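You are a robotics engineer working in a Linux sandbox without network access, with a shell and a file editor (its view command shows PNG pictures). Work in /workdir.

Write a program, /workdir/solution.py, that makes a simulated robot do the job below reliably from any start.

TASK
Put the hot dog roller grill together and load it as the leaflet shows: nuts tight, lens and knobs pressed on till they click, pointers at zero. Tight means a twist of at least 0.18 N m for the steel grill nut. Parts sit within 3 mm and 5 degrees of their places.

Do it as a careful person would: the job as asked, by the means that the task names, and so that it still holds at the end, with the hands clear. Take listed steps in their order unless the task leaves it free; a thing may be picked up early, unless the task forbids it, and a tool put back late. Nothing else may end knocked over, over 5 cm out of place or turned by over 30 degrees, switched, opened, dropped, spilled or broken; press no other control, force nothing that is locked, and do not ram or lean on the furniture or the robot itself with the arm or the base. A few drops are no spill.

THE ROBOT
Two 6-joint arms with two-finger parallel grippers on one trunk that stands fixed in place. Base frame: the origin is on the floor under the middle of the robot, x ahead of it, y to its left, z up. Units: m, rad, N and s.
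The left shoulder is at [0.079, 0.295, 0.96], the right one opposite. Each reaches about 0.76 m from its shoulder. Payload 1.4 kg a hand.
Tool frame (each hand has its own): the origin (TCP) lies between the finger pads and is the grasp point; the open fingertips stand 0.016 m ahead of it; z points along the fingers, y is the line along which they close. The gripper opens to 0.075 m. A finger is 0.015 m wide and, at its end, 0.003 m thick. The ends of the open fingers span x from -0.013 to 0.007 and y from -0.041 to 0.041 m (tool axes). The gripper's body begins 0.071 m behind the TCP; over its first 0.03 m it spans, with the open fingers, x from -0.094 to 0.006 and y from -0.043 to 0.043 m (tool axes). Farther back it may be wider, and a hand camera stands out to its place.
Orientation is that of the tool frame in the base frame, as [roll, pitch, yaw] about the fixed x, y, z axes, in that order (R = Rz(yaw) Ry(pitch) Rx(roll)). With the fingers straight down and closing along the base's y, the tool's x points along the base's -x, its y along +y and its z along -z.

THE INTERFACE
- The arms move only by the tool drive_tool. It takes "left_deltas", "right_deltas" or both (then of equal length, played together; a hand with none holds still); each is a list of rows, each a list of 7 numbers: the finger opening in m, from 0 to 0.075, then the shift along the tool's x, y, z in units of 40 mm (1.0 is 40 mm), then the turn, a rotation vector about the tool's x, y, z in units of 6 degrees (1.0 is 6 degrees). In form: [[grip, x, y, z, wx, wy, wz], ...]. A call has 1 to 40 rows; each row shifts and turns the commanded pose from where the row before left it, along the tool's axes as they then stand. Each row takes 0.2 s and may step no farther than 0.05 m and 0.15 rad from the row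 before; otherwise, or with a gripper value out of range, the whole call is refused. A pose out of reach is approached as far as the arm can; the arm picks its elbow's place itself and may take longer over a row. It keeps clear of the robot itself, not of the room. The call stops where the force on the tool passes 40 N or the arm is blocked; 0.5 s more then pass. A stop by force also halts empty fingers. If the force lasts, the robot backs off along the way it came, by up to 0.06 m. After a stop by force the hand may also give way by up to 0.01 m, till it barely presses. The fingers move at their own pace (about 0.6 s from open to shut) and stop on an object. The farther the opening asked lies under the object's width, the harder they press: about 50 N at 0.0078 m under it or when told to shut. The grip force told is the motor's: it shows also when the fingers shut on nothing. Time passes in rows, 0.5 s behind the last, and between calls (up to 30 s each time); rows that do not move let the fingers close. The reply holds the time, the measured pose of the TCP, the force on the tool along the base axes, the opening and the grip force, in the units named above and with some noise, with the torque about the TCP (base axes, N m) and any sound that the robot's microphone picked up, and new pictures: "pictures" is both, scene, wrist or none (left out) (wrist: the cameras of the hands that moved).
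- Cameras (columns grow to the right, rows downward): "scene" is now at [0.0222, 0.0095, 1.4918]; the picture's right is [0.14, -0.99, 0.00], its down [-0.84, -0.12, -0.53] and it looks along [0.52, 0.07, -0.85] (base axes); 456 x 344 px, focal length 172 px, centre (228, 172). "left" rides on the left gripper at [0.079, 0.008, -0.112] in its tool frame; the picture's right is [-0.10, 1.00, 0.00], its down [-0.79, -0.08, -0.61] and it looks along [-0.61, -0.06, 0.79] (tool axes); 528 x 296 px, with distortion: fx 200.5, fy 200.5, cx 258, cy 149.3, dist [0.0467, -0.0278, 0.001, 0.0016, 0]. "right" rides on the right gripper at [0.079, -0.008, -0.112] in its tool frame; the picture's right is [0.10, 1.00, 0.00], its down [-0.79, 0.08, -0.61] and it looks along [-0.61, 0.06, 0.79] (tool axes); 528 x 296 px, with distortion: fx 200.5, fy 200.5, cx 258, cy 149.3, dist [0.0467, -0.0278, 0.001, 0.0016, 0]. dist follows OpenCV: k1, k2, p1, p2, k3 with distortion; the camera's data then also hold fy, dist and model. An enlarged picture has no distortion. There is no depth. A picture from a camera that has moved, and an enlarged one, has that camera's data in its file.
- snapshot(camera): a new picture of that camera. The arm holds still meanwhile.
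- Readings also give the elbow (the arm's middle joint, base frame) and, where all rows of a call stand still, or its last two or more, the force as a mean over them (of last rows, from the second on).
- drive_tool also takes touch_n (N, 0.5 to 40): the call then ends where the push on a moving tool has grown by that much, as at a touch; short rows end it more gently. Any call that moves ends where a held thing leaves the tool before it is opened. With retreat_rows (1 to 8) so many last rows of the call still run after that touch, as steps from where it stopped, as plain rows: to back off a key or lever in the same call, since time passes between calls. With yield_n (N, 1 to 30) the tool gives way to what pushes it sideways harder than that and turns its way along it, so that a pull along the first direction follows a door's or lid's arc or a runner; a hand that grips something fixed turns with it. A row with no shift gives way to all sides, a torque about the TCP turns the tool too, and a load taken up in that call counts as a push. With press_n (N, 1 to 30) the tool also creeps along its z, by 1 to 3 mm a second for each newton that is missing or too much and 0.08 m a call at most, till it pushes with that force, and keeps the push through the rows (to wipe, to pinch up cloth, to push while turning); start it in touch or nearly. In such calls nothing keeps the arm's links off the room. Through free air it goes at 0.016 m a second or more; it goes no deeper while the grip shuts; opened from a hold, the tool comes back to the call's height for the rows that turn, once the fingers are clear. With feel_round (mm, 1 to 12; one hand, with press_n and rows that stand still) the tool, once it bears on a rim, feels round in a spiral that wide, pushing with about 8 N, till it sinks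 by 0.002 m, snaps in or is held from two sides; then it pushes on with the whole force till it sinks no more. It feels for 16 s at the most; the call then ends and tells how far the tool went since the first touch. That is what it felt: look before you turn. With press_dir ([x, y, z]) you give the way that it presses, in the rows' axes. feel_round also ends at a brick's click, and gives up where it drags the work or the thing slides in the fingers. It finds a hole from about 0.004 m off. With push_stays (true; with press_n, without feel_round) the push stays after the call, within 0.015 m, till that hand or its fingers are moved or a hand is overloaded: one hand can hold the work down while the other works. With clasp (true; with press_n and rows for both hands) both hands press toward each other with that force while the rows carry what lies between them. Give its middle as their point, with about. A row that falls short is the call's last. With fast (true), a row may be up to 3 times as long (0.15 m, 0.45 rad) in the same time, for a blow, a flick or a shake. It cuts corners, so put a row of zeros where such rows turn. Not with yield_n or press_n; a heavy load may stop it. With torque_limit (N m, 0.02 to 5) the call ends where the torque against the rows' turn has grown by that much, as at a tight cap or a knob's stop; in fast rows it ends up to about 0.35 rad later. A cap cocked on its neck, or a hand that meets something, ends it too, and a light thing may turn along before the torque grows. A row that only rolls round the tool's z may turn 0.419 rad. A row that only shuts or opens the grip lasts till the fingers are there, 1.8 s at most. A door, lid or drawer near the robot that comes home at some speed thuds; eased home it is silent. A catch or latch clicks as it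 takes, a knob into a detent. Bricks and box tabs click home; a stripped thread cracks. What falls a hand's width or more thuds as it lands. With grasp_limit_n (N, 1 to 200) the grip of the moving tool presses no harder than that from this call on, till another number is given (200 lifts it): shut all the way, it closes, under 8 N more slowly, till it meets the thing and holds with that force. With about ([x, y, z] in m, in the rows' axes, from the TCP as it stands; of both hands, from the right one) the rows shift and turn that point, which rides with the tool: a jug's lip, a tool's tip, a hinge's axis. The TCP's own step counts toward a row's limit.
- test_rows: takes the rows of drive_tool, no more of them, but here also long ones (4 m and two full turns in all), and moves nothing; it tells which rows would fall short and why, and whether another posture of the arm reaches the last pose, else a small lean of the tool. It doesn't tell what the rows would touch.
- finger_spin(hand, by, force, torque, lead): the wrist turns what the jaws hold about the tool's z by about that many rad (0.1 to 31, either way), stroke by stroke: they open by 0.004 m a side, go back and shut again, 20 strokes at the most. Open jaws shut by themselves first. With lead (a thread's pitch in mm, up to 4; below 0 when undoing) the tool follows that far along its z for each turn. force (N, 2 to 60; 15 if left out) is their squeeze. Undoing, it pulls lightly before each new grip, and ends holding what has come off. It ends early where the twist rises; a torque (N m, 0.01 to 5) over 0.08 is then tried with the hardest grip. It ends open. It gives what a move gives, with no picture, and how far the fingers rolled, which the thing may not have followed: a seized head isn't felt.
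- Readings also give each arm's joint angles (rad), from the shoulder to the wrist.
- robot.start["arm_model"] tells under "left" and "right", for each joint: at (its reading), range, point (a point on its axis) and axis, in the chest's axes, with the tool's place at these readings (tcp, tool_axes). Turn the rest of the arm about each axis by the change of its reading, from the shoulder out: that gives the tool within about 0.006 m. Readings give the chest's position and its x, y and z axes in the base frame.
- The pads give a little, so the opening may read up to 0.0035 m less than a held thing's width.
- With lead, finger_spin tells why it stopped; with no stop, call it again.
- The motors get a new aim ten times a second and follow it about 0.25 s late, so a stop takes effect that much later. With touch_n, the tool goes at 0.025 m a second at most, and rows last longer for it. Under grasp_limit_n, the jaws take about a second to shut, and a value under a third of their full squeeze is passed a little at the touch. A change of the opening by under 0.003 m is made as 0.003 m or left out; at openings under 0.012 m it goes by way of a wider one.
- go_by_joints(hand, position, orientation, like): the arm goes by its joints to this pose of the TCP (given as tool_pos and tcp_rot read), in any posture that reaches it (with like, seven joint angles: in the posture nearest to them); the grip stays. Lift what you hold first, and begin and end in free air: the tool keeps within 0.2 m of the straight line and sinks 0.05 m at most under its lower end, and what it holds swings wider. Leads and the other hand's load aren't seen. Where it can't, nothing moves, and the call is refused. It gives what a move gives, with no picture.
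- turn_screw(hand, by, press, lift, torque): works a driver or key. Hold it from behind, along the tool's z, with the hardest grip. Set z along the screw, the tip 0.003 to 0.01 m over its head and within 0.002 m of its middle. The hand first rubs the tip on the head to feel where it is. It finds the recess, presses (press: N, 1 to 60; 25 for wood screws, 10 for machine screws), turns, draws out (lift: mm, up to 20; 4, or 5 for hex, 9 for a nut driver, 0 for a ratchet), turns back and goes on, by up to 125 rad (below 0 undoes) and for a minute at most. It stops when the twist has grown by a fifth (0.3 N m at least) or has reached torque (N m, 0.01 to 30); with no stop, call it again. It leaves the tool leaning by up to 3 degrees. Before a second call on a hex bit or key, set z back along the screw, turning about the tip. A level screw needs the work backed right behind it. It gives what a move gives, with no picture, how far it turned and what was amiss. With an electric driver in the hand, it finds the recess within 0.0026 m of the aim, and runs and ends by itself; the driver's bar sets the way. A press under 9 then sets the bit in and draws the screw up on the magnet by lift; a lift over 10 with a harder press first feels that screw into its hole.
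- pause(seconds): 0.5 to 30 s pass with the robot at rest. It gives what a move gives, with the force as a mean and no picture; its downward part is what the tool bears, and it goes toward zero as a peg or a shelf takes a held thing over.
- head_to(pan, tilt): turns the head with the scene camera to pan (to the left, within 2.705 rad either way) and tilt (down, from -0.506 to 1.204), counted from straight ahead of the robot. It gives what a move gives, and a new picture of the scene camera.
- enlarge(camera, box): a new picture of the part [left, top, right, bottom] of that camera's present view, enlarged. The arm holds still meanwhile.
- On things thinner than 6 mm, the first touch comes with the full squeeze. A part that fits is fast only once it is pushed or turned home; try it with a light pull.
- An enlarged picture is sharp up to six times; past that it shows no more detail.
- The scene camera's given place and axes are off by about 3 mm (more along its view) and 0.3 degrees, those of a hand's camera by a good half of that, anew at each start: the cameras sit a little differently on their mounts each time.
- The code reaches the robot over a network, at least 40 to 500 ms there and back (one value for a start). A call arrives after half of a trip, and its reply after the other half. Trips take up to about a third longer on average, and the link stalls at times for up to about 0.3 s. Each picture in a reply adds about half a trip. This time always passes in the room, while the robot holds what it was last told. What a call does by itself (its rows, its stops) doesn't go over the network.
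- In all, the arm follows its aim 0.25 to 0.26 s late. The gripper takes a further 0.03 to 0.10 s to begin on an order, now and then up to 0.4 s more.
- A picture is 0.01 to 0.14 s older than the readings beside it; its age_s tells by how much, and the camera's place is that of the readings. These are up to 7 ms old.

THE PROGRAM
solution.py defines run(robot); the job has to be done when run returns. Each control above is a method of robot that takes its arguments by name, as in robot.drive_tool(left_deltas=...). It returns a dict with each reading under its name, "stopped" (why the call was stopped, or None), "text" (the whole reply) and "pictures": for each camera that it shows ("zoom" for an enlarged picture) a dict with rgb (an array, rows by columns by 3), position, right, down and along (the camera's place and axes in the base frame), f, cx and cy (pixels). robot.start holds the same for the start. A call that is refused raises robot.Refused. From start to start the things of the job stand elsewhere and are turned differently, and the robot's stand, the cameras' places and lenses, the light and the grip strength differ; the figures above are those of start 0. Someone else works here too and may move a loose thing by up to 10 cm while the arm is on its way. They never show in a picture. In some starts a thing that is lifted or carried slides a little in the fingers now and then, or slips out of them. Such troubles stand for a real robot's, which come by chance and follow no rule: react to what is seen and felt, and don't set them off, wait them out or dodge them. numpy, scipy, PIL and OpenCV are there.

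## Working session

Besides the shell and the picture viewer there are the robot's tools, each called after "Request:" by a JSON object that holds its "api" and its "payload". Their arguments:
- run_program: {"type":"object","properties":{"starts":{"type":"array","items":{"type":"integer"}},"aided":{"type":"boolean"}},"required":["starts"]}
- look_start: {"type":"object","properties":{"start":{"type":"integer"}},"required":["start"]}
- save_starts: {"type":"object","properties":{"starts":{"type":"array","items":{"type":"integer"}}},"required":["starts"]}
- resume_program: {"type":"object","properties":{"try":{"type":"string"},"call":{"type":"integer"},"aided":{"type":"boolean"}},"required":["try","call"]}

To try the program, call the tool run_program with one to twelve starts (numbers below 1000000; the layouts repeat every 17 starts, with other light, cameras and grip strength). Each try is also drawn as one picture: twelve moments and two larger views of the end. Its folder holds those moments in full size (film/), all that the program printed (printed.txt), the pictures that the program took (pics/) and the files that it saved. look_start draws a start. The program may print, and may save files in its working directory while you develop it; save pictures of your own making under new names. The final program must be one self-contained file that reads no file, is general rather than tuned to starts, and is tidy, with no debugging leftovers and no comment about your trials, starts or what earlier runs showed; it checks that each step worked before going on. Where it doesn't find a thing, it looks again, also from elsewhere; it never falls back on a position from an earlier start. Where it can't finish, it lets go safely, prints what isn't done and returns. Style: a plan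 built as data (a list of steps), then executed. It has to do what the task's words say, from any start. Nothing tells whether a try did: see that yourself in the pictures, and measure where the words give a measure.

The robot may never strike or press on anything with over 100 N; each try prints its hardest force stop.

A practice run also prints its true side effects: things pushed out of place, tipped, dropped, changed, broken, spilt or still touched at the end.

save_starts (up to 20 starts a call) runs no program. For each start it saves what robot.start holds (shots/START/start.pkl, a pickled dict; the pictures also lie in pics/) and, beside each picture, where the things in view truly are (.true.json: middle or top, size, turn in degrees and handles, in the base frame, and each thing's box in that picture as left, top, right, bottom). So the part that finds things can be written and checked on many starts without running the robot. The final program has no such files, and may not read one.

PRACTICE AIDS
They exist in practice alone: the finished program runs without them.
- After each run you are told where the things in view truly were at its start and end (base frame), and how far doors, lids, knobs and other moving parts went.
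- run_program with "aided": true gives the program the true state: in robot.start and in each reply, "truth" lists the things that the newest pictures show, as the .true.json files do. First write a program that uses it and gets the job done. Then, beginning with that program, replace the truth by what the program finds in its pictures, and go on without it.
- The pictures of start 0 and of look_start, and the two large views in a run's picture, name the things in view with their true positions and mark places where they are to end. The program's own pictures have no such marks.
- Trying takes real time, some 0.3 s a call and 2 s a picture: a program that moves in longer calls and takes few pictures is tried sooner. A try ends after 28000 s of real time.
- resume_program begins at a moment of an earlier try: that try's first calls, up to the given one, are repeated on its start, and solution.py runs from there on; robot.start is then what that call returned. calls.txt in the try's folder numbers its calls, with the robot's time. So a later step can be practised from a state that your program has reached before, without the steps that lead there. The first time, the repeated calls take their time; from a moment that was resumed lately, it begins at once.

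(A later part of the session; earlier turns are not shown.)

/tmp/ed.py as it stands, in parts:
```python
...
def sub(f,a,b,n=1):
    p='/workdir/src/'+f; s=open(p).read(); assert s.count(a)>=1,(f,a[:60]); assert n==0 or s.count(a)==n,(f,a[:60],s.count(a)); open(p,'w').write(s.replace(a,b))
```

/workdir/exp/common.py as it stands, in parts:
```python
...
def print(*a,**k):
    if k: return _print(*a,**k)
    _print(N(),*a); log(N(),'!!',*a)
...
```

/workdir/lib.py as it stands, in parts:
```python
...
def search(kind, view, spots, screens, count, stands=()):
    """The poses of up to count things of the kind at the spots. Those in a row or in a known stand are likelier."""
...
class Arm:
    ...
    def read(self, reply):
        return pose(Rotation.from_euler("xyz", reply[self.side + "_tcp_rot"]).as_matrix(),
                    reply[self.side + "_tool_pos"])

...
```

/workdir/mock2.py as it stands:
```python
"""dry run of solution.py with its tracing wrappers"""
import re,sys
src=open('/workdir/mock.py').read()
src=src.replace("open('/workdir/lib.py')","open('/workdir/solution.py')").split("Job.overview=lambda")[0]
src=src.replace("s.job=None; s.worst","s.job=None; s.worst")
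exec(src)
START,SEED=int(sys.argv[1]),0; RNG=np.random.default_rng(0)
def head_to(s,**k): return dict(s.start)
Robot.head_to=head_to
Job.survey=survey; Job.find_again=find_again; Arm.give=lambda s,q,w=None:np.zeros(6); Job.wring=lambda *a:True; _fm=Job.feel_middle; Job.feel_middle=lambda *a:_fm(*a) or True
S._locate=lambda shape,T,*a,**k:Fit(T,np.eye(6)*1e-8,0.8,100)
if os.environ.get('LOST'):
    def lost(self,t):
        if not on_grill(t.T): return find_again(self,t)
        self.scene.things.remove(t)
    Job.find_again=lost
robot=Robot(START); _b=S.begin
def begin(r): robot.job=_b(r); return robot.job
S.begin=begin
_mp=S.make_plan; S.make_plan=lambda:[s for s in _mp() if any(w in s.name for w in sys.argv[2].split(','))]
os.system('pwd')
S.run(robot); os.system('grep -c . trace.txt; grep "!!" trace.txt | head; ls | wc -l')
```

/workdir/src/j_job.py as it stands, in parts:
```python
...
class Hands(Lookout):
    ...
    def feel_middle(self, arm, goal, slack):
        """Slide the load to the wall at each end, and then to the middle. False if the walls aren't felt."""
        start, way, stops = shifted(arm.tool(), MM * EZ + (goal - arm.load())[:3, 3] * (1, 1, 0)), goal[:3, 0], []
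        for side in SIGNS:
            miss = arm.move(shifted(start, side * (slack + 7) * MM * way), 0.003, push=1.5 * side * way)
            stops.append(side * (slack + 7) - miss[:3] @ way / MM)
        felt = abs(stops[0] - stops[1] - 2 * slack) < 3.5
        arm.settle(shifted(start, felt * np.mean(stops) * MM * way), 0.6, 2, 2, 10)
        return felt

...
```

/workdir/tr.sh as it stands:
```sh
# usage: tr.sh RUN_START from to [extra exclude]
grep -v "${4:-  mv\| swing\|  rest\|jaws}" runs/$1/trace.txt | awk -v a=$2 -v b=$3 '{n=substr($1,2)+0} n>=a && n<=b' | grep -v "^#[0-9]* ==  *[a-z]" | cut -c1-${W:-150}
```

```bash
cd /workdir; python3 - <<'E'
import cv2,glob,numpy as np
ims=[cv2.resize(cv2.imread(sorted(glob.glob(f'runs/037_start{s}/z_*_end.jpg'))[-1]),None,fx=1.6,fy=1.6,interpolation=cv2.INTER_CUBIC) for s in (85,88,92,83)]
cv2.imwrite('v/a.png',np.vstack([np.hstack(ims[:2]),np.hstack(ims[2:])]))
E
for s in 85 88 92 83; do echo $s; grep "<< wring\|<< check nut\|<< check lens\|<< check knob" runs/037_start$s/trace.txt | grep -v "False" | cut -c1-110; done; for d in runs/037_*; do echo $d $(stat -c %y $d/first.pkl | cut -c12-19) $(stat -c %y $d/trace.txt | cut -c12-19); done
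```

```text
85
#452 << check nut share 0.61 n 141 off [-1.5 0.7 -1.0 0.6 0.7 -0.0] sd [0.59 0.18 0.41 0.48 0.40 5.00] [25.0 1
#574 << wring True
#579 << check nut share 0.64 n 109 off [-0.3 -0.0 0.2 -0.1 0.6 -0.0] sd [0.76 0.32 0.47 0.50 0.46 5.00] [26.2 
#606 << check nut share 0.62 n 130 off [-1.4 -0.7 0.8 0.1 0.3 -0.0] sd [0.61 0.20 0.36 0.44 0.36 5.00] [25.1 -
#759 << wring True
#764 << check nut share 0.58 n 118 off [-0.4 -1.5 -0.1 -0.4 0.1 0.0] sd [0.30 0.62 0.42 0.44 0.50 5.00] [26.1 
#792 << check lens share 0.86 n 78 off [-0.0 -0.4 -0.1 -1.3 -1.2 0.0] sd [0.31 0.22 0.60 1.67 2.43 5.00] [-87.
#806 << check lens share 0.86 n 89 off [0.0 -0.4 0.4 -2.3 -2.9 -0.0] sd [0.21 0.18 0.53 1.25 1.50 4.99] [-87.5
#831 << check knob share 0.69 n 201 off [-0.2 0.2 0.2 0.0 0.3 0.0] sd [0.15 0.21 0.32 0.37 0.33 5.00] [-87.7 5
#846 << check knob share 0.71 n 218 off [-0.8 0.1 1.1 0.1 0.4 0.0] sd [0.23 0.17 0.32 0.33 0.32 5.00] [-88.3 5
#871 << check knob share 0.71 n 198 off [0.3 -0.3 -0.6 0.3 -0.5 0.0] sd [0.16 0.18 0.34 0.34 0.34 5.00] [-87.2
#886 << check knob share 0.71 n 222 off [-1.1 -0.3 1.3 -0.1 0.4 0.0] sd [0.22 0.18 0.29 0.37 0.34 5.00] [-88.6
88
#400 << check nut share 0.63 n 132 off [-2.5 0.7 0.4 0.8 0.9 -0.0] sd [0.55 0.19 0.42 0.52 0.42 5.00] [24.0 11
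#543 << wring True
#548 << check nut share 0.60 n 116 off [-2.1 0.9 0.7 0.0 0.3 0.0] sd [0.79 0.16 0.32 0.47 0.35 5.00] [24.4 112
#573 << check nut share 0.59 n 140 off [-1.8 -0.4 0.6 0.0 0.4 -0.0] sd [0.62 0.21 0.42 0.53 0.42 5.00] [24.7 -
#701 << wring True
#707 << check nut share 0.63 n 128 off [0.1 -0.5 0.1 -0.2 -0.2 0.0] sd [0.26 0.33 0.27 0.43 0.56 5.00] [26.6 -
#736 << check lens share 0.83 n 78 off [0.1 0.5 -0.5 0.6 -1.0 -0.0] sd [0.31 0.23 0.64 1.79 2.47 5.00] [-87.4 
#751 << check lens share 0.87 n 77 off [-0.1 0.4 0.3 2.4 -3.2 -0.0] sd [0.24 0.20 0.55 1.27 1.55 4.99] [-87.6 
#782 << check knob share 0.75 n 142 off [-1.4 -0.2 0.4 0.2 0.2 0.0] sd [0.34 0.19 0.32 0.35 0.32 5.00] [-88.9 
#798 << check knob share 0.73 n 220 off [-0.6 -0.1 0.6 -0.2 0.1 -0.0] sd [0.20 0.16 0.30 0.31 0.33 5.00] [-88.
#826 << check knob share 0.68 n 170 off [-0.0 0.2 -0.0 -0.1 0.7 0.0] sd [0.21 0.25 0.38 0.40 0.40 5.00] [-87.5
#841 << check knob share 0.73 n 218 off [-0.9 -0.2 1.0 0.1 0.1 0.0] sd [0.21 0.16 0.29 0.36 0.33 5.00] [-88.4 
92
#383 << check nut share 0.50 n 138 off [-2.2 0.7 0.0 0.8 0.6 0.0] sd [0.67 0.22 0.49 0.62 0.49 5.00] [24.3 112
#550 << wring True
#555 << check nut share 0.51 n 119 off [-0.6 -0.2 2.1 0.1 0.1 0.0] sd [0.82 0.23 0.48 0.55 0.47 5.00] [25.9 11
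#611 << check nut share 0.69 n 128 off [-1.8 -0.3 -0.0 -0.1 0.3 -0.0] sd [0.55 0.18 0.32 0.42 0.34 5.00] [24.7
#752 << wring True
#757 << check nut share 0.57 n 113 off [0.2 -0.6 0.3 -0.0 -0.1 0.0] sd [0.25 0.55 0.29 0.40 0.47 5.00] [26.7 -
#784 << check lens share 0.84 n 79 off [-0.1 0.5 -0.4 -0.0 0.1 0.0] sd [0.25 0.25 0.55 2.05 2.08 5.00] [-87.6 
#799 << check lens share 0.88 n 86 off [-0.1 -0.3 0.3 -2.0 -2.8 0.0] sd [0.25 0.19 0.48 1.40 1.81 4.99] [-87.6
#823 << check knob share 0.64 n 193 off [0.1 0.4 -0.7 0.2 -0.0 0.0] sd [0.16 0.21 0.35 0.39 0.36 5.00] [-87.4 
#839 << check knob share 0.67 n 216 off [-0.7 0.4 1.0 0.5 -0.2 0.0] sd [0.24 0.19 0.32 0.39 0.35 5.00] [-88.2 
#867 << check knob share 0.73 n 194 off [0.2 -0.1 0.0 -0.2 -0.1 -0.0] sd [0.17 0.20 0.33 0.36 0.37 5.00] [-87.
#881 << check knob share 0.70 n 220 off [-0.9 -0.3 1.0 -0.1 0.2 0.0] sd [0.20 0.18 0.29 0.36 0.33 5.00] [-88.4
83
#654 << check nut share 0.70 n 128 off [-0.9 1.0 2.0 0.8 0.9 -0.0] sd [0.22 0.35 0.50 0.59 0.71 5.00] [25.7 11
#716 << wring True
#721 << check nut share 0.62 n 122 off [-0.7 -0.8 1.3 -0.4 0.1 0.0] sd [0.33 0.57 0.67 0.66 0.59 5.00] [25.7 1
#747 << check nut share 0.61 n 119 off [0.1 0.0 -0.2 1.1 0.1 -0.0] sd [0.32 0.42 0.65 0.84 1.06 5.00] [26.6 -1
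#805 << wring True
#810 << check nut share 0.57 n 127 off [-1.3 -0.5 0.4 -0.1 0.1 -0.0] sd [0.45 0.28 0.53 0.64 0.60 5.00] [25.2 
#835 << check lens share 0.92 n 63 off [-0.2 1.0 1.0 1.8 -0.4 -0.0] sd [0.13 0.13 1.03 1.41 0.89 5.00] [-87.6 
#850 << check lens share 0.85 n 64 off [-0.2 0.4 0.1 0.1 -3.0 0.0] sd [0.43 0.12 0.92 1.08 2.55 4.99] [-87.6 0
#875 << check knob share 0.64 n 184 off [-0.3 -0.7 -0.3 -0.8 -0.3 0.0] sd [0.17 0.28 0.45 0.59 0.44 5.00] [-87
#890 << check knob share 0.71 n 193 off [-0.3 0.1 0.2 0.3 -0.3 0.0] sd [0.27 0.12 0.36 0.38 0.37 5.00] [-87.8 
#927 << check knob share 0.79 n 142 off [-0.3 -0.3 -0.8 0.1 -0.0 -0.0] sd [0.18 0.36 0.32 0.32 0.35 5.00] [-87
#942 << check knob share 0.68 n 182 off [-0.5 0.2 0.2 -0.0 -0.3 0.0] sd [0.31 0.15 0.41 0.38 0.36 5.00] [-88.0
runs/037_start83 11:01:17 12:12:13
runs/037_start85 11:01:18 12:09:04
runs/037_start88 11:01:18 12:06:06
runs/037_start92 11:01:18 12:15:41
```

View /workdir/v/a.png

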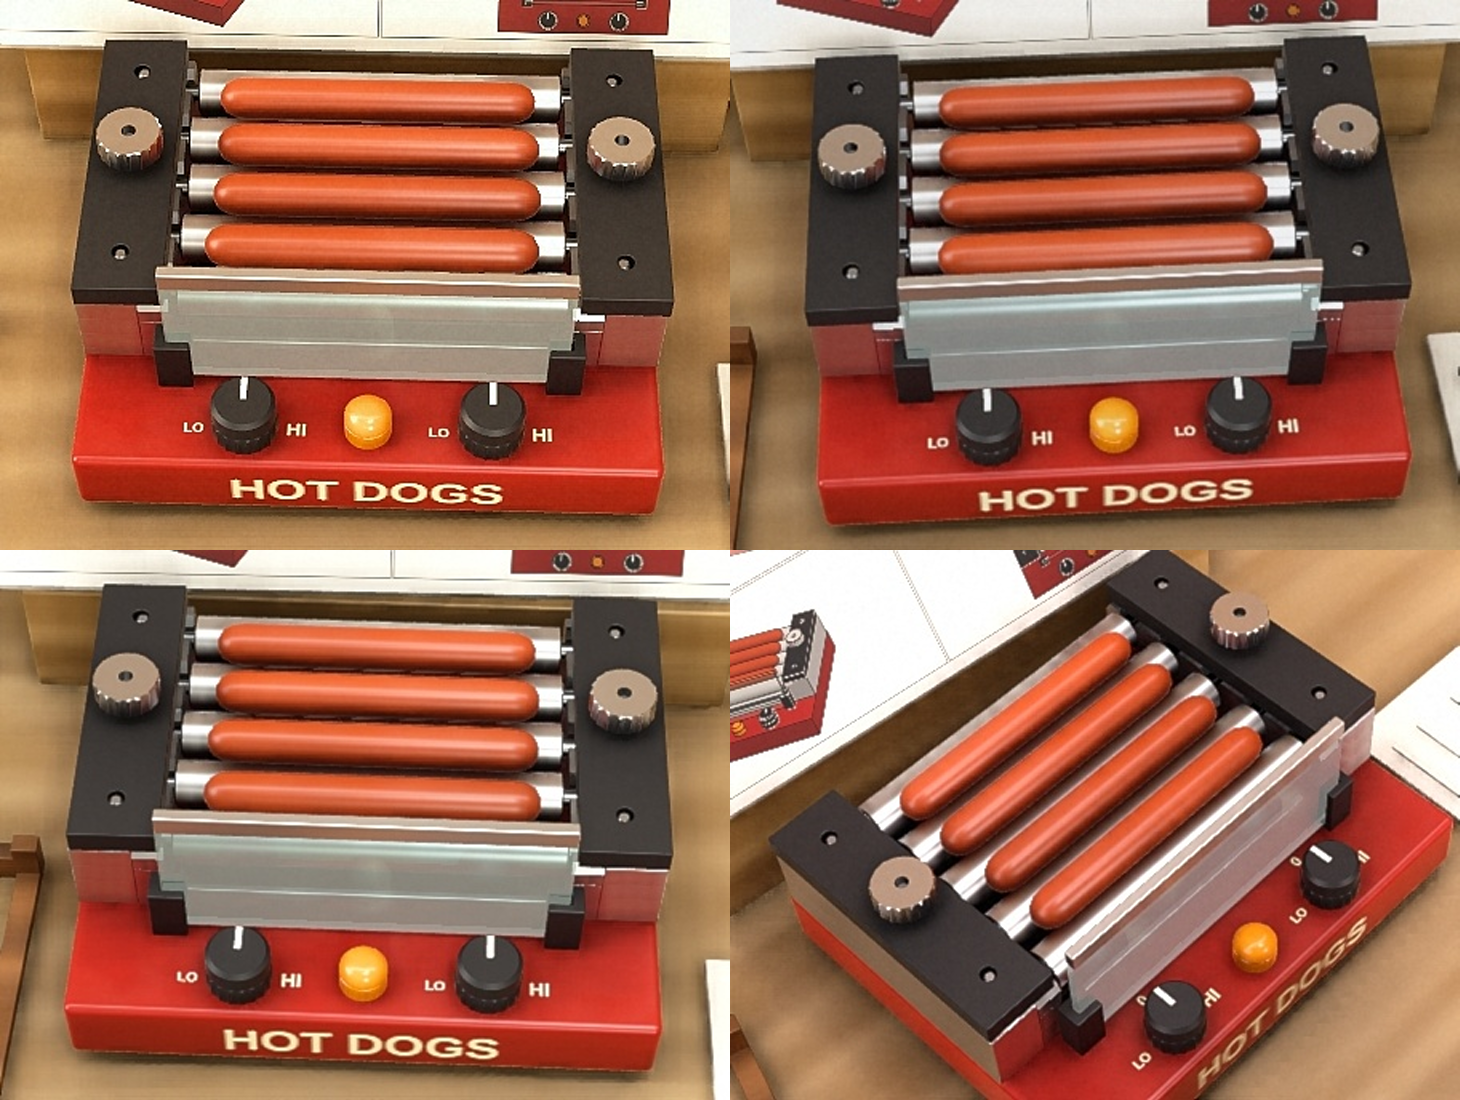

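```bash
cd /workdir; W=150 sh tr.sh 037_start83 20 345 | grep -v "SEE\|OVER" | head -70
```

```text
#24 >> pick drip pan right cost 4.4 hold [-5 -64 24] tilt 30 lean 8 [156.5 -325.8 0.4] yaw 110.3
#24 >> take_hold drip pan right
#50 << lower True [26.2 -0.3 44.5] yaw -90.2
#50 >> feel_middle 
#55 << feel_middle False [26.5 -0.2 45.3] yaw -90.2
#75 << lower True [26.4 0.5 45.1] yaw -90.0
#75 >> feel_middle 
#81 << feel_middle False [26.2 0.2 45.9] yaw -90.0
#98 << lower True [25.6 1.8 43.3] yaw -89.6
#98 >> feel_middle 
#101 << feel_middle False [26.9 -0.5 45.0] yaw -89.7
#102 !! drip pan: the drip pan doesn't go into its place
#102 >> recover drip pan
#125 << lower True [26.1 -1.2 44.5] yaw -90.1
#125 >> feel_middle 
#131 << feel_middle False [26.0 -0.4 44.9] yaw -90.2
#150 << lower True [24.8 -0.4 44.2] yaw -90.0
#150 >> feel_middle 
#154 << feel_middle False [26.7 -0.3 45.0] yaw -90.0
#176 << lower True [26.2 0.4 44.4] yaw -90.0
#176 >> feel_middle 
#180 << feel_middle False [26.6 -0.8 45.7] yaw -90.2
#181 !! drip pan: the drip pan doesn't go into its place
#181 >> recover None
#186 >> lay_aside 
#205 << lower True [157.3 -326.5 -0.2] yaw -69.7
#211 >> find_again drip pan [157.3 -326.5 0.4] yaw -69.6
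#213 << sight drip pan [155.2 -322.1 0.4] yaw 110.4
#213 >> pick drip pan right cost 4.4 hold [-5 -64 24] tilt 30 lean 8 [155.2 -322.1 0.4] yaw 110.4
#213 >> take_hold drip pan right
#245 << lower True [26.9 0.0 47.7] yaw -89.7
#245 >> feel_middle 
#250 << feel_middle False [25.9 0.0 48.1] yaw -89.8
#269 << lower True [26.3 0.6 47.4] yaw -89.7
#269 >> feel_middle 
#281 << feel_middle False [24.7 0.4 48.2] yaw -89.7
#307 << lower False [26.0 1.4 47.9] yaw -89.9
#308 !! drip pan: the drip pan doesn't go into its place
#308 >> recover drip pan
#333 << lower True [26.0 -1.4 47.0] yaw -89.8
#333 >> feel_middle 
#336 << feel_middle False [25.9 -0.2 48.1] yaw -89.8
```

```bash
cd /workdir; W=165 sh tr.sh 037_start83 44 102 "  rest\|jaws" | head -64
```

```text
#44   mv r way [-0 0 -7] miss [-1.0 0.3 -0.7 0.3 0.3 0.2] lead [-1 -1 -1] F [0.8 -1.0 -0.8] M [0.03 0.14 -0.01] w 2.1 push [-0.0 -0.0 -0.0]
#45   mv r way [-1 0 -7] miss [0.1 0.4 -0.2 0.3 0.2 0.2] lead [-1 -0 -1] F [-0.3 -0.3 -0.6] M [-0.02 0.11 -0.02] w 2.1 push [-0.0 -0.0 -0.0]
#46   mv r way [0 0 -7] miss [-0.2 0.2 0.1 0.3 0.2 0.1] lead [-1 -0 -1] F [-0.2 -0.1 -1.2] M [-0.02 0.11 0.02] w 2.1 push [-0.0 -0.0 -0.0]
#47   mv r way [-0 0 -7] miss [1.0 0.4 -0.5 0.3 0.1 0.2] lead [-1 -0 -1] F [0.4 1.0 -2.0] M [-0.01 0.11 0.01] w 2.1 push [-0.0 -0.0 -0.0]
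#48   mv r way [1 0 -7] miss [-0.1 0.3 -0.1 0.3 0.2 0.1] lead [-1 0 -1] F [-0.7 0.2 -2.0] M [0.03 0.13 -0.01] w 2.1 push [-0.0 -0.0 -0.0]
#49   mv r way [-0 0 -0] miss [0.1 0.0 0.3 0.2 0.1 0.2] lead [-1 0 -1] F [-0.8 -1.2 0.6] M [0.10 0.08 -0.03] w 2.1 push [-0.0 -0.0 -1.2]
#50   mv r way [0 0 0] miss [0.3 0.0 0.6 0.2 0.1 0.2] lead [-1 0 -1] F [-0.5 -0.4 0.9] M [0.14 0.12 -0.01] w 2.1 push [-0.0 -0.0 -2.4]
#50 << lower True [26.2 -0.3 44.5] yaw -90.2
#50 >> feel_middle 
#51   mv r way [1 -11 1] miss [1.4 -4.4 0.3 -0.2 -0.3 -0.4] lead [-1 0 -1] F [0.2 4.5 1.1] M [-0.20 0.07 -0.07] w 2.1 push [0.1 -1.5 0.0]
#52   mv r way [-0 18 0] miss [-0.3 5.8 -1.0 1.5 0.3 0.4] lead [-1 0 -1] F [-0.9 -4.2 0.8] M [0.16 0.11 0.10] w 2.1 push [-0.1 1.5 -0.0]
#53   mv r way [1 -5 -1] miss [-1.5 0.4 -0.6 0.9 0.3 -0.2] lead [-1 0 -1] F [0.2 0.9 -0.9] M [0.01 0.14 0.01] w 2.1
#54   mv r way [-2 0 -1] miss [-0.2 -1.5 0.1 0.2 -0.0 -0.1] lead [-2 0 -1] F [0.3 -0.2 -0.9] M [-0.01 0.05 0.00] w 2.1
#55   mv r way [-0 -1 0] miss [-0.0 0.1 0.2 0.1 -0.0 0.0] lead [-2 -1 -1] F [0.1 -0.3 -1.5] M [-0.01 0.10 -0.01] w 2.1
#55 << feel_middle False [26.5 -0.2 45.3] yaw -90.2
#56   mv r way [-0 -0 62] miss [3.0 0.9 3.4 0.4 -0.5 0.1] lead [-2 -1 -1] F [0.1 0.3 -1.8] M [0.00 0.11 0.02] w 2.1
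#57 SEE r pan ok share 0.74 n 301 off [-0.1 1.2 0.8 0.4 0.0 -0.0] sd [0.11 0.11 0.14 0.08 0.08 0.06] tool [-0.0 -0.0 0.0 -0.0 -0.0 -0.0] 0.5s
#58 SEE r grill ok share 0.71 n 236 off [-0.1 0.4 0.2 0.0 -0.0 0.1] sd [0.13 0.38 0.18 0.11 0.10 0.08] tool [0.1 -0.3 -0.2 -0.0 -0.0 -0.1] 0.5s
#59   mv r way [3 0 -8] miss [0.2 1.0 -2.0 0.1 0.2 0.4] lead [-2 -1 -1] F [0.4 0.6 -1.6] M [-0.02 0.11 -0.04] w 2.1
#60   mv r way [0 1 -8] miss [0.3 0.2 0.9 -0.1 0.0 0.1] lead [-2 0 -2] F [-0.9 0.0 -2.2] M [-0.03 0.13 -0.01] w 2.1
#61 SEE r pan ok share 0.76 n 302 off [0.0 -0.0 0.0 0.0 -0.0 -0.0] sd [0.10 0.10 0.13 0.08 0.08 0.05] tool [0.0 0.0 -0.0 -0.0 -0.0 -0.0] 0.4s
#62 SEE r grill ok share 0.74 n 276 off [0.4 -0.8 -0.1 -0.0 -0.1 -0.1] sd [0.11 0.14 0.13 0.08 0.08 0.05] tool [-0.3 0.6 0.1 0.0 0.1 0.1] 0.1s
#63 OVER share 0.67 n 404 off [-0.3 -0.1 0.4 -0.0 -0.2 0.0]
#63 SEE r pan ok share 0.66 n 38 off [-0.3 -1.1 -0.1 -0.0 -0.1 0.1] sd [0.47 0.64 0.59 0.40 0.37 0.36] tool [-0.0 -0.0 -0.0 -0.0 -0.0 -0.0] 0.2s
#64   mv r way [0 1 -1] miss [0.9 0.4 1.1 -0.2 -0.1 -0.1] lead [-2 0 -2] F [-0.2 -0.2 -0.9] M [-0.01 0.11 -0.01] w 2.1
#65   mv r way [1 0 1] miss [0.9 0.4 1.2 -0.2 -0.1 -0.1] lead [-1 0 -2] F [0.2 0.3 -1.5] M [0.00 0.08 0.00] w 2.1
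#66   mv r way [1 0 1] miss [0.7 0.1 0.8 -0.2 -0.1 -0.2] lead [-1 1 -1] F [-0.4 0.2 -2.5] M [0.00 0.11 0.02] w 2.1
#67   mv r way [1 0 -9] miss [-1.0 0.1 -0.9 -0.2 -0.0 -0.1] lead [-1 1 -1] F [-0.7 -0.2 -1.1] M [0.01 0.11 -0.02] w 2.1 push [0.0 0.0 0.0]
#68   mv r way [-1 0 -7] miss [-0.6 -0.1 -0.8 -0.2 0.1 -0.1] lead [-1 1 -1] F [0.7 0.3 -0.3] M [-0.02 0.12 0.01] w 2.1 push [-0.0 -0.0 -0.0]
#69   mv r way [-1 -0 -7] miss [0.8 -0.1 -1.1 -0.2 -0.1 -0.1] lead [-1 1 -1] F [-0.1 0.0 -1.3] M [0.00 0.12 -0.01] w 2.1 push [-0.0 -0.0 -0.0]
#70   mv r way [1 -0 -7] miss [-0.5 -0.4 -0.7 -0.1 -0.1 -0.1] lead [-1 1 -1] F [-0.3 0.1 -1.8] M [-0.02 0.11 -0.02] w 2.1 push [-0.0 -0.0 -0.0]
#71   mv r way [-0 -0 -7] miss [-0.2 -0.4 -0.3 -0.1 -0.2 0.1] lead [-1 0 -1] F [-1.0 -0.9 0.2] M [0.02 0.09 0.03] w 2.1 push [-0.0 -0.0 -0.0]
#72   mv r way [-0 -0 -7] miss [-1.0 -0.4 -0.6 -0.1 -0.1 0.1] lead [-1 0 -1] F [-0.4 -0.4 -1.6] M [0.01 0.12 -0.02] w 2.1 push [-0.0 -0.0 -0.0]
#73   mv r way [-1 -0 -2] miss [0.0 -0.4 -0.6 -0.1 -0.2 0.1] lead [-2 0 -1] F [0.2 0.2 -1.1] M [-0.08 0.06 -0.05] w 2.1 push [-0.0 -0.0 -0.0]
#74   mv r way [0 -0 -1] miss [0.0 -0.4 -0.2 -0.1 -0.1 -0.1] lead [-2 0 -1] F [-0.3 0.2 1.8] M [-0.08 0.10 0.00] w 2.1 push [-0.0 -0.0 -1.2]
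#75   mv r way [0 -0 -0] miss [0.2 -0.4 -0.2 -0.1 -0.0 0.0] lead [-2 0 -1] F [0.6 0.0 1.7] M [-0.02 0.11 0.00] w 2.1 push [-0.0 -0.0 -2.4]
#75 << lower True [26.4 0.5 45.1] yaw -90.0
#75 >> feel_middle 
#76   mv r way [1 -11 1] miss [2.1 -4.9 0.3 -0.4 -0.5 -0.3] lead [-2 0 -1] F [0.6 4.9 0.4] M [-0.22 0.11 -0.09] w 2.1 push [0.1 -1.5 0.0]
#77   mv r way [0 17 0] miss [0.0 5.3 -1.5 1.4 0.0 0.4] lead [-2 0 -1] F [-0.3 -3.7 -0.3] M [0.05 0.09 0.03] w 2.1 push [-0.1 1.5 -0.0]
#78   mv r way [1 -6 -1] miss [-0.0 1.4 -0.5 0.7 -0.1 -0.0] lead [-2 0 -1] F [-1.5 -0.2 -1.4] M [-0.01 0.09 -0.05] w 2.1
#79   mv r way [-0 1 -1] miss [0.2 -0.9 -0.0 -0.1 -0.1 0.0] lead [-2 1 -1] F [-0.1 0.0 -2.3] M [-0.04 0.08 -0.03] w 2.1
#80   mv r way [0 -1 -0] miss [0.2 -0.9 -0.0 -0.1 -0.1 0.0] lead [-2 0 -1] F [-0.4 -0.2 -2.1] M [0.00 0.11 0.00] w 2.1
#81   mv r way [0 -1 -0] miss [0.2 -0.2 0.0 -0.1 -0.2 0.0] lead [-2 -0 -1] F [-0.7 0.4 -1.6] M [0.00 0.15 -0.02] w 2.1
#81 << feel_middle False [26.2 0.2 45.9] yaw -90.0
#82   mv r way [0 1 61] miss [2.5 0.7 4.0 -0.4 -0.6 0.1] lead [-2 -0 -1] F [-0.7 -0.1 -1.8] M [0.01 0.08 0.00] w 2.1
#83 SEE r pan ok share 0.84 n 303 off [-0.1 0.6 -0.9 -0.3 0.0 -0.0] sd [0.09 0.09 0.12 0.08 0.07 0.05] tool [-0.0 -0.0 0.0 -0.0 -0.0 -0.0] 0.4s
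#84 SEE r grill ok share 0.71 n 251 off [-1.2 -0.2 -0.3 -0.0 0.1 -0.0] sd [0.11 0.19 0.15 0.10 0.09 0.05] tool [0.8 0.1 0.2 0.0 -0.1 0.0] 0.5s
#85   mv r way [2 -0 -6] miss [-0.6 -0.4 -0.8 -0.2 0.3 -0.1] lead [-2 -0 -1] F [-0.1 -0.3 -1.7] M [0.01 0.11 0.04] w 2.1
#86   mv r way [-1 -0 -7] miss [0.8 -0.2 0.6 -0.1 0.1 -0.1] lead [-2 -1 -2] F [-2.3 0.1 -1.3] M [-0.01 0.11 0.00] w 2.1
#87 SEE r pan ok share 0.87 n 302 off [0.0 -0.1 0.1 -0.1 0.0 0.0] sd [0.09 0.08 0.12 0.07 0.06 0.05] tool [0.0 0.0 0.0 0.0 -0.0 -0.0] 0.4s
#88 SEE r grill ok share 0.76 n 298 off [1.7 0.0 1.0 0.0 -0.3 0.0] sd [0.10 0.13 0.12 0.07 0.07 0.04] tool [-1.2 -0.0 -0.8 -0.0 0.3 -0.0] 0.1s
#89 OVER share 0.66 n 394 off [-0.3 -0.1 0.4 -0.0 -0.1 0.0]
#89 SEE r pan ok share 0.64 n 39 off [-0.1 -0.6 -0.0 -0.0 -0.1 0.0] sd [0.46 0.66 0.59 0.40 0.37 0.36] tool [-0.0 -0.0 -0.0 -0.0 -0.0 -0.0] 0.2s
#90   mv r way [2 0 -1] miss [0.4 -0.0 0.9 -0.1 -0.0 -0.0] lead [-2 -1 -2] F [-0.2 0.8 -1.1] M [-0.04 0.12 0.00] w 2.1
#91   mv r way [0 -0 -9] miss [-0.4 -0.1 0.4 -0.1 0.1 -0.1] lead [-2 -1 -2] F [-0.1 0.2 -1.7] M [0.03 0.11 0.01] w 2.1 push [0.0 0.0 0.0]
#92   mv r way [-0 -0 -7] miss [-0.2 -0.2 1.2 -0.1 0.1 -0.1] lead [-2 -1 -2] F [0.2 0.4 -0.8] M [0.01 0.07 -0.01] w 2.1 push [-0.0 -0.0 -0.0]
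#93   mv r way [-0 -0 -7] miss [-0.1 -0.3 0.9 -0.1 0.2 -0.3] lead [-2 -1 -2] F [-0.2 -0.4 -1.3] M [0.03 0.11 -0.01] w 2.1 push [-0.0 -0.0 -0.0]
#94   mv r way [-0 -0 -7] miss [-0.4 0.0 0.6 0.0 0.2 -0.3] lead [-2 -1 -2] F [-0.4 -0.4 -1.9] M [0.05 0.09 -0.03] w 2.1 push [-0.0 -0.0 -0.0]
#95   mv r way [-0 0 -7] miss [-0.0 -0.1 0.4 -0.2 0.1 -0.2] lead [-3 -1 -2] F [0.4 -0.1 -1.5] M [-0.03 0.12 0.02] w 2.1 push [-0.0 -0.0 -0.0]
#96   mv r way [-0 -0 -1] miss [0.4 -0.0 0.6 -0.1 -0.1 -0.1] lead [-3 -1 -2] F [-0.5 -0.6 -0.7] M [-0.03 0.05 0.05] w 2.1 push [-0.0 -0.0 -0.0]
#97   mv r way [0 -0 1] miss [0.3 -0.4 0.7 -0.2 -0.0 -0.1] lead [-3 -1 -2] F [-1.1 0.5 -0.7] M [-0.11 0.10 0.02] w 2.1 push [-0.0 -0.0 -1.2]
#98   mv r way [0 -0 1] miss [0.9 -0.1 1.4 -0.1 -0.2 -0.4] lead [-3 -1 -2] F [-1.8 0.5 2.6] M [-0.16 0.04 0.01] w 2.1 push [-0.0 -0.0 -2.4]
#98 << lower True [25.6 1.8 43.3] yaw -89.6
```

```bash
cd /workdir; python3 - <<'E'
import glob,re,numpy as np
for d in sorted(glob.glob('runs/03[3-7]_*')):
    try: L=open(d+'/trace.txt').read().split('\n')
    except: continue
    out=[]
    for i,l in enumerate(L):
        if '>> feel_middle' in l:
            mv=[x for x in L[i+1:i+12] if '  mv ' in x and 'push' in x][:2]
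            if len(mv)<2: continue
            m=[]
            for x in mv:
                miss=np.array(re.search(r'miss \[(.*?)\]',x).group(1).split(),float); p=np.array(re.search(r'push \[(.*?)\]',x).group(1).split(),float); m.append(miss[:3]@p/1.5)
            res=next(x for x in L[i:] if '<< feel_middle' in x).split()[3]
            out.append(f'{22-m[0]-m[1]:.1f}({(m[1]-m[0])/2:+.1f}){res[0]}')
    print(d[5:],' '.join(out))
E
W=150 sh tr.sh 037_start83 336 400 | grep -v "SEE\|OVER" | head -12; W=150 sh tr.sh 037_start85 280 340 | grep -v "SEE\|OVER" | head -30
```

```text
033_start70 11.0(+1.1)T
033_start72 11.1(-1.0)T
033_start73 11.0(-2.6)T
033_start74 10.9(-1.4)T
034_start78 10.6(-0.7)T
034_start79 11.1(-2.0)T
034_start81 10.4(-1.9)T
034_start82 11.1(-1.5)T
035_start10 
035_start11 
035_start13 
035_start14 
036_start77 11.2(+0.3)T
036_start80 11.1(+0.2)T
036_start84 11.4(-1.4)T
036_start87 11.0(+0.1)T
037_start83 11.7(+0.7)F 11.7(+0.1)F 11.6(+0.1)F 11.7(+0.3)F 11.7(+0.6)F 11.7(+0.7)F 11.5(-0.2)F 11.6(-0.0)F 11.6(-1.0)F 11.4(-1.2)T
037_start85 11.3(-1.9)T
037_start88 10.8(-1.5)T
037_start92 11.2(-2.8)T
#336 << feel_middle False [25.9 -0.2 48.1] yaw -89.8
#363 << lower False [24.6 1.3 47.5] yaw -89.6
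#380 << lower True [27.5 0.3 45.9] yaw -90.0
#380 >> feel_middle 
#384 << feel_middle True [27.0 1.3 46.6] yaw -90.0
#389 << check drip pan share 0.67 n 180 off [-1.2 0.3 -0.0 -0.6 0.0 -0.6] sd [0.33 1.40 0.38 0.22 0.26 0.22] [25.4 0.4 45.0] yaw -90.6
#389 == STEP roller 1 t 567 cpu 67
#389 >> pick roller right cost 2.2 hold [-24 0 9] tilt 0 lean 0 [-6.7 234.6 19.9] yaw 163.3
#389 >> take_hold roller right
#286 STOPPED stopped in row 6 (left hand): the held thing left the tool; the commanded pose is now the measured one
#286 !! left axle cover: stopped in row 6 (left hand): the held thing left the tool; the commanded pose is now the measured one
#286 >> recover axle cover
#292  REALIGN l True False [-0.9 -1.0 -0.5 -0.2 0.1 0.1] -> [-0.9 -1.1 -0.5 -0.2 0.1 0.1] 0.9s
#293 >> find_again axle cover [39.6 282.7 117.8] yaw 57.1
#294 << sight axle cover [67.9 289.8 0.1] yaw 67.8
#294 >> pick axle cover left cost 4.6 hold [5 0 20] tilt 40 lean 0 [67.9 289.8 0.1] yaw 67.8
#294 >> take_hold axle cover left
#296 !! left axle cover: the axle cover isn't where it was
#296 >> recover None
#301 >> find_again axle cover [67.9 289.8 0.1] yaw 67.8
#303 << sight axle cover [99.7 347.5 0.1] yaw 67.7
#303 >> pick axle cover left cost 5.7 hold [-27 0 20] tilt 40 lean 0 [99.7 347.5 0.1] yaw 67.7
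#303 >> take_hold axle cover left
#322 !! left axle cover: the axle cover doesn't show in the fingers as it should
#322 >> recover axle cover
#327 >> lay_aside 
#332 << lower False [69.0 207.0 31.2] yaw 44.5
#335 >> find_again axle cover [69.0 207.0 0.0] yaw 44.8
#337 << sight axle cover [64.6 211.1 0.1] yaw 36.8
#337 >> pick axle cover left cost 8.9 hold [-60 0 20] tilt 45 lean 0 [197.3 302.8 0.2] yaw 146.7
#337 >> take_hold axle cover left
```

```bash
cd /workdir; python3 - <<'E'
import sys; sys.path.insert(0,'/tmp')
from ed import sub
sub('j_job.py','''        felt = abs(stops[0] - stops[1] - 2 * slack) < 3.5
''','''        felt = -1 < stops[0] - stops[1] - 2 * slack < 6.5  # the grip and the wrist give by some mm
''')
E
sh mk.sh e13; python3 mock2.py 0 "roller 1,left nut,lens,left knob,wiener 1,drip" 2>&1 | tail -2; for s in 85 88 92 83; do echo $s $(grep "== STEP" runs/037_start$s/trace.txt | sed 's/.*STEP \(.*\) t \([0-9]*\) cpu.*/\2/' | awk 'NR>1{printf "%d ", $1-p} {p=$1}'); done
```

```text
#2 [1, 4, 2, 5, 2, 2, 1, 1]
#230 END t 291 cpu 21
85 133 71 37 39 40 48 163 102 336 386 51 49 60 55 105 50 38
88 154 66 41 41 43 42 57 139 385 367 52 66 63 47 56 54 40
92 130 72 43 47 43 43 55 113 442 440 64 62 70 52 123 64 58
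83 547 38 41 41 43 39 55 155 251 252 54 57 68 117 39 38 37
```

Request:
{"api": "run_program", "payload": {"starts": [104,91,94,98]}}

```text
start 104: the program ran to its end; ended at 1685 s after 1022 calls; force stops 0; side effects: none; picture: runs/038_start104/film.png
truly, at the start (base frame, m): roller grill middle [0.463, 0.343, 0.795], turned -45.0 degrees; black drip pan middle [0.789, 0.213, 0.748], turned 81.0 degrees; grill roller middle [0.139, 0.581, 0.76], turned 45.0 degrees; grill roller middle [0.21, 0.511, 0.76], turned 45.0 degrees; grill roller middle [0.246, 0.476, 0.76], turned 45.0 degrees; grill roller middle [0.282, 0.44, 0.76], turned 45.0 degrees; axle cover middle [0.354, 0.762, 0.746], turned 179.0 degrees; axle cover middle [0.43, 0.644, 0.746], turned 125.0 degrees; splash guard middle [0.671, -0.024, 0.782], turned 42.0 degrees; smoked wiener middle [0.513, 0.123, 0.756], turned 43.0 degrees; smoked wiener middle [0.547, 0.086, 0.756], turned 43.0 degrees; smoked wiener middle [0.583, 0.047, 0.756], turned 43.0 degrees; smoked wiener middle [0.615, 0.012, 0.756], turned 43.0 degrees; steel grill nut middle [0.258, 0.313, 0.749], turned 66.0 degrees; grill knob middle [0.287, 0.26, 0.751], turned 93.0 degrees; steel grill nut middle [0.391, 0.143, 0.749], turned -49.0 degrees
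truly, at the end (base frame, m): roller grill middle [0.463, 0.343, 0.795], turned -45.0 degrees; black drip pan middle [0.48, 0.36, 0.793], turned 135.0 degrees; grill roller middle [0.439, 0.318, 0.816], turned -45.0 degrees; grill roller middle [0.46, 0.341, 0.816], turned -45.0 degrees; grill roller middle [0.482, 0.361, 0.816], turned -45.0 degrees; grill roller middle [0.503, 0.383, 0.816], turned -45.0 degrees; grill roller middle [0.525, 0.403, 0.816], turned -45.0 degrees; axle cover middle [0.403, 0.441, 0.831], turned 135.0 degrees; axle cover middle [0.561, 0.283, 0.831], turned 136.0 degrees; splash guard middle [0.422, 0.3, 0.825], turned 135.0 degrees; smoked wiener middle [0.514, 0.393, 0.83], turned -45.0 degrees; smoked wiener middle [0.492, 0.372, 0.83], turned -45.0 degrees; smoked wiener middle [0.47, 0.352, 0.83], turned -45.0 degrees; smoked wiener middle [0.45, 0.329, 0.83], turned -45.0 degrees; steel grill nut middle [0.561, 0.282, 0.846], turned -17.0 degrees; grill knob middle [0.44, 0.242, 0.796], turned -45.0 degrees
#16 [1, 4, 2, 5, 2, 2, 1, 1]
#147 drip pan: the drip pan doesn't go into its place
#395 right axle cover: the axle cover isn't where it was
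#1022 END t 1685 cpu 155

start 91: the program ran to its end; ended at 1992 s after 1138 calls; force stops 0; side effects: none; picture: runs/038_start91/film.png
truly, at the start (base frame, m): roller grill middle [0.57, 0.015, 0.795], turned -90.0 degrees; black drip pan middle [0.722, -0.308, 0.748], turned 22.0 degrees; grill roller middle [0.512, 0.448, 0.76], turned -7.0 degrees; grill roller middle [0.505, 0.399, 0.76], turned -7.0 degrees; grill roller middle [0.499, 0.349, 0.76], turned -7.0 degrees; grill roller middle [0.493, 0.3, 0.76], turned -7.0 degrees; grill roller middle [0.486, 0.249, 0.76], turned -7.0 degrees; axle cover middle [0.788, 0.315, 0.746], turned -7.0 degrees; axle cover middle [0.68, 0.339, 0.746], turned 178.0 degrees; splash guard middle [0.501, -0.391, 0.782], turned 3.0 degrees; smoked wiener middle [0.468, -0.174, 0.756], turned 0.0 degrees; smoked wiener middle [0.468, -0.224, 0.756], turned 0.0 degrees; smoked wiener middle [0.468, -0.277, 0.756], turned 0.0 degrees; smoked wiener middle [0.468, -0.324, 0.756], turned 0.0 degrees; steel grill nut middle [0.445, 0.182, 0.749], turned -116.0 degrees; grill knob middle [0.36, 0.032, 0.751], turned 139.0 degrees
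truly, at the end (base frame, m): roller grill middle [0.569, 0.015, 0.795], turned -90.0 degrees; black drip pan middle [0.596, 0.014, 0.793], turned 90.0 degrees; grill roller middle [0.566, 0.014, 0.816], turned -90.0 degrees; grill roller middle [0.657, 0.014, 0.816], turned -90.0 degrees; grill roller middle [0.535, 0.014, 0.816], turned -90.0 degrees; grill roller middle [0.596, 0.015, 0.816], turned -90.0 degrees; grill roller middle [0.625, 0.016, 0.816], turned -90.0 degrees; axle cover middle [0.597, -0.098, 0.831], turned -90.0 degrees; axle cover middle [0.597, 0.127, 0.831], turned 91.0 degrees; splash guard middle [0.51, 0.014, 0.825], turned 90.0 degrees; smoked wiener middle [0.641, 0.015, 0.83], turned 90.0 degrees; smoked wiener middle [0.611, 0.014, 0.831], turned 90.0 degrees; smoked wiener middle [0.581, 0.014, 0.83], turned 90.0 degrees; smoked wiener middle [0.551, 0.013, 0.83], turned 90.0 degrees; steel grill nut middle [0.596, -0.097, 0.846], turned -177.0 degrees; grill knob middle [0.482, -0.04, 0.796], turned -91.0 degrees
#15 [1, 4, 2, 5, 2, 2, 1, 1]
#221 left axle cover: the axle cover isn't where it was
#325 right axle cover: the fingers missed the axle cover
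#1138 END t 1991 cpu 160

start 94: the program ran to its end; ended at 2030 s after 1156 calls; force stops 0; side effects: none; picture: runs/038_start94/film.png
truly, at the start (base frame, m): roller grill middle [0.57, 0.015, 0.795], turned -90.0 degrees; black drip pan middle [0.688, -0.305, 0.748], turned 115.0 degrees; grill roller middle [0.461, 0.446, 0.76], turned 5.0 degrees; grill roller middle [0.465, 0.396, 0.76], turned 5.0 degrees; grill roller middle [0.469, 0.346, 0.76], turned 5.0 degrees; grill roller middle [0.473, 0.296, 0.76], turned 5.0 degrees; grill roller middle [0.478, 0.245, 0.76], turned 5.0 degrees; axle cover middle [0.627, 0.304, 0.746], turned -8.0 degrees; axle cover middle [0.731, 0.368, 0.746], turned -157.0 degrees; splash guard middle [0.456, -0.412, 0.782], turned 5.0 degrees; smoked wiener middle [0.462, -0.178, 0.756], turned 1.0 degrees; smoked wiener middle [0.463, -0.228, 0.756], turned 1.0 degrees; smoked wiener middle [0.464, -0.281, 0.756], turned 1.0 degrees; smoked wiener middle [0.465, -0.328, 0.756], turned 1.0 degrees; steel grill nut middle [0.37, 0.183, 0.749], turned 134.0 degrees; grill knob middle [0.392, 0.096, 0.751], turned -63.0 degrees
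truly, at the end (base frame, m): roller grill middle [0.569, 0.015, 0.795], turned -90.0 degrees; black drip pan middle [0.595, 0.012, 0.793], turned -91.0 degrees; grill roller middle [0.656, 0.014, 0.816], turned -90.0 degrees; grill roller middle [0.535, 0.015, 0.816], turned -90.0 degrees; grill roller middle [0.626, 0.015, 0.816], turned -90.0 degrees; grill roller middle [0.595, 0.015, 0.816], turned -90.0 degrees; grill roller middle [0.566, 0.015, 0.816], turned -90.0 degrees; axle cover middle [0.595, 0.126, 0.831], turned -90.0 degrees; axle cover middle [0.597, -0.098, 0.831], turned -90.0 degrees; splash guard middle [0.51, 0.015, 0.825], turned 90.0 degrees; smoked wiener middle [0.641, 0.014, 0.83], turned 90.0 degrees; smoked wiener middle [0.611, 0.014, 0.83], turned 90.0 degrees; smoked wiener middle [0.551, 0.015, 0.83], turned 90.0 degrees; smoked wiener middle [0.58, 0.015, 0.831], turned 90.0 degrees; steel grill nut middle [0.596, -0.097, 0.846], turned 59.0 degrees; grill knob middle [0.482, 0.07, 0.796], turned -88.0 degrees
#15 [1, 4, 2, 5, 2, 2, 1, 1]
#307 right axle cover: the axle cover isn't where it was
#1156 END t 2030 cpu 147

start 98: the program ran to its end; ended at 2007 s after 1108 calls; force stops 0; side effects: none; picture: runs/038_start98/film.png
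truly, at the start (base frame, m): roller grill middle [0.562, 0.017, 0.795], turned -90.0 degrees; black drip pan middle [0.746, -0.313, 0.748], turned -32.0 degrees; grill roller middle [0.463, 0.388, 0.76], turned -1.0 degrees; grill roller middle [0.462, 0.338, 0.76], turned -1.0 degrees; grill roller middle [0.461, 0.288, 0.76], turned -1.0 degrees; grill roller middle [0.461, 0.238, 0.76], turned -1.0 degrees; grill roller middle [0.46, 0.186, 0.76], turned -1.0 degrees; axle cover middle [0.757, 0.389, 0.746], turned 5.0 degrees; axle cover middle [0.616, 0.275, 0.746], turned -6.0 degrees; splash guard middle [0.449, -0.403, 0.782], turned -2.0 degrees; smoked wiener middle [0.467, -0.172, 0.756], turned 0.0 degrees; smoked wiener middle [0.467, -0.222, 0.756], turned 0.0 degrees; smoked wiener middle [0.468, -0.275, 0.756], turned 0.0 degrees; smoked wiener middle [0.468, -0.322, 0.756], turned 0.0 degrees; steel grill nut middle [0.403, 0.126, 0.749], turned 2.0 degrees; grill knob middle [0.413, 0.018, 0.751], turned -39.0 degrees
truly, at the end (base frame, m): roller grill middle [0.562, 0.017, 0.795], turned -90.0 degrees; black drip pan middle [0.587, 0.015, 0.793], turned 89.0 degrees; grill roller middle [0.589, 0.017, 0.816], turned -90.0 degrees; grill roller middle [0.528, 0.018, 0.816], turned -90.0 degrees; grill roller middle [0.618, 0.016, 0.816], turned -90.0 degrees; grill roller middle [0.559, 0.016, 0.816], turned -90.0 degrees; grill roller middle [0.649, 0.018, 0.816], turned -90.0 degrees; axle cover middle [0.589, -0.096, 0.831], turned -90.0 degrees; axle cover middle [0.589, 0.129, 0.831], turned 90.0 degrees; splash guard middle [0.503, 0.017, 0.825], turned 90.0 degrees; smoked wiener middle [0.634, 0.019, 0.829], turned -90.0 degrees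; smoked wiener middle [0.603, 0.016, 0.83], turned 90.0 degrees; smoked wiener middle [0.543, 0.016, 0.83], turned 90.0 degrees; smoked wiener middle [0.574, 0.016, 0.83], turned 90.0 degrees; steel grill nut middle [0.588, -0.095, 0.846], turned -73.0 degrees; grill knob middle [0.474, -0.038, 0.796], turned -90.0 degrees
#15 [1, 4, 2, 5, 2, 2, 1, 1]
#1056 wiener 4: stopped in row 5 (right hand): the held thing left the tool; the commanded pose is now the measured one
#1108 END t 2006 cpu 129
```

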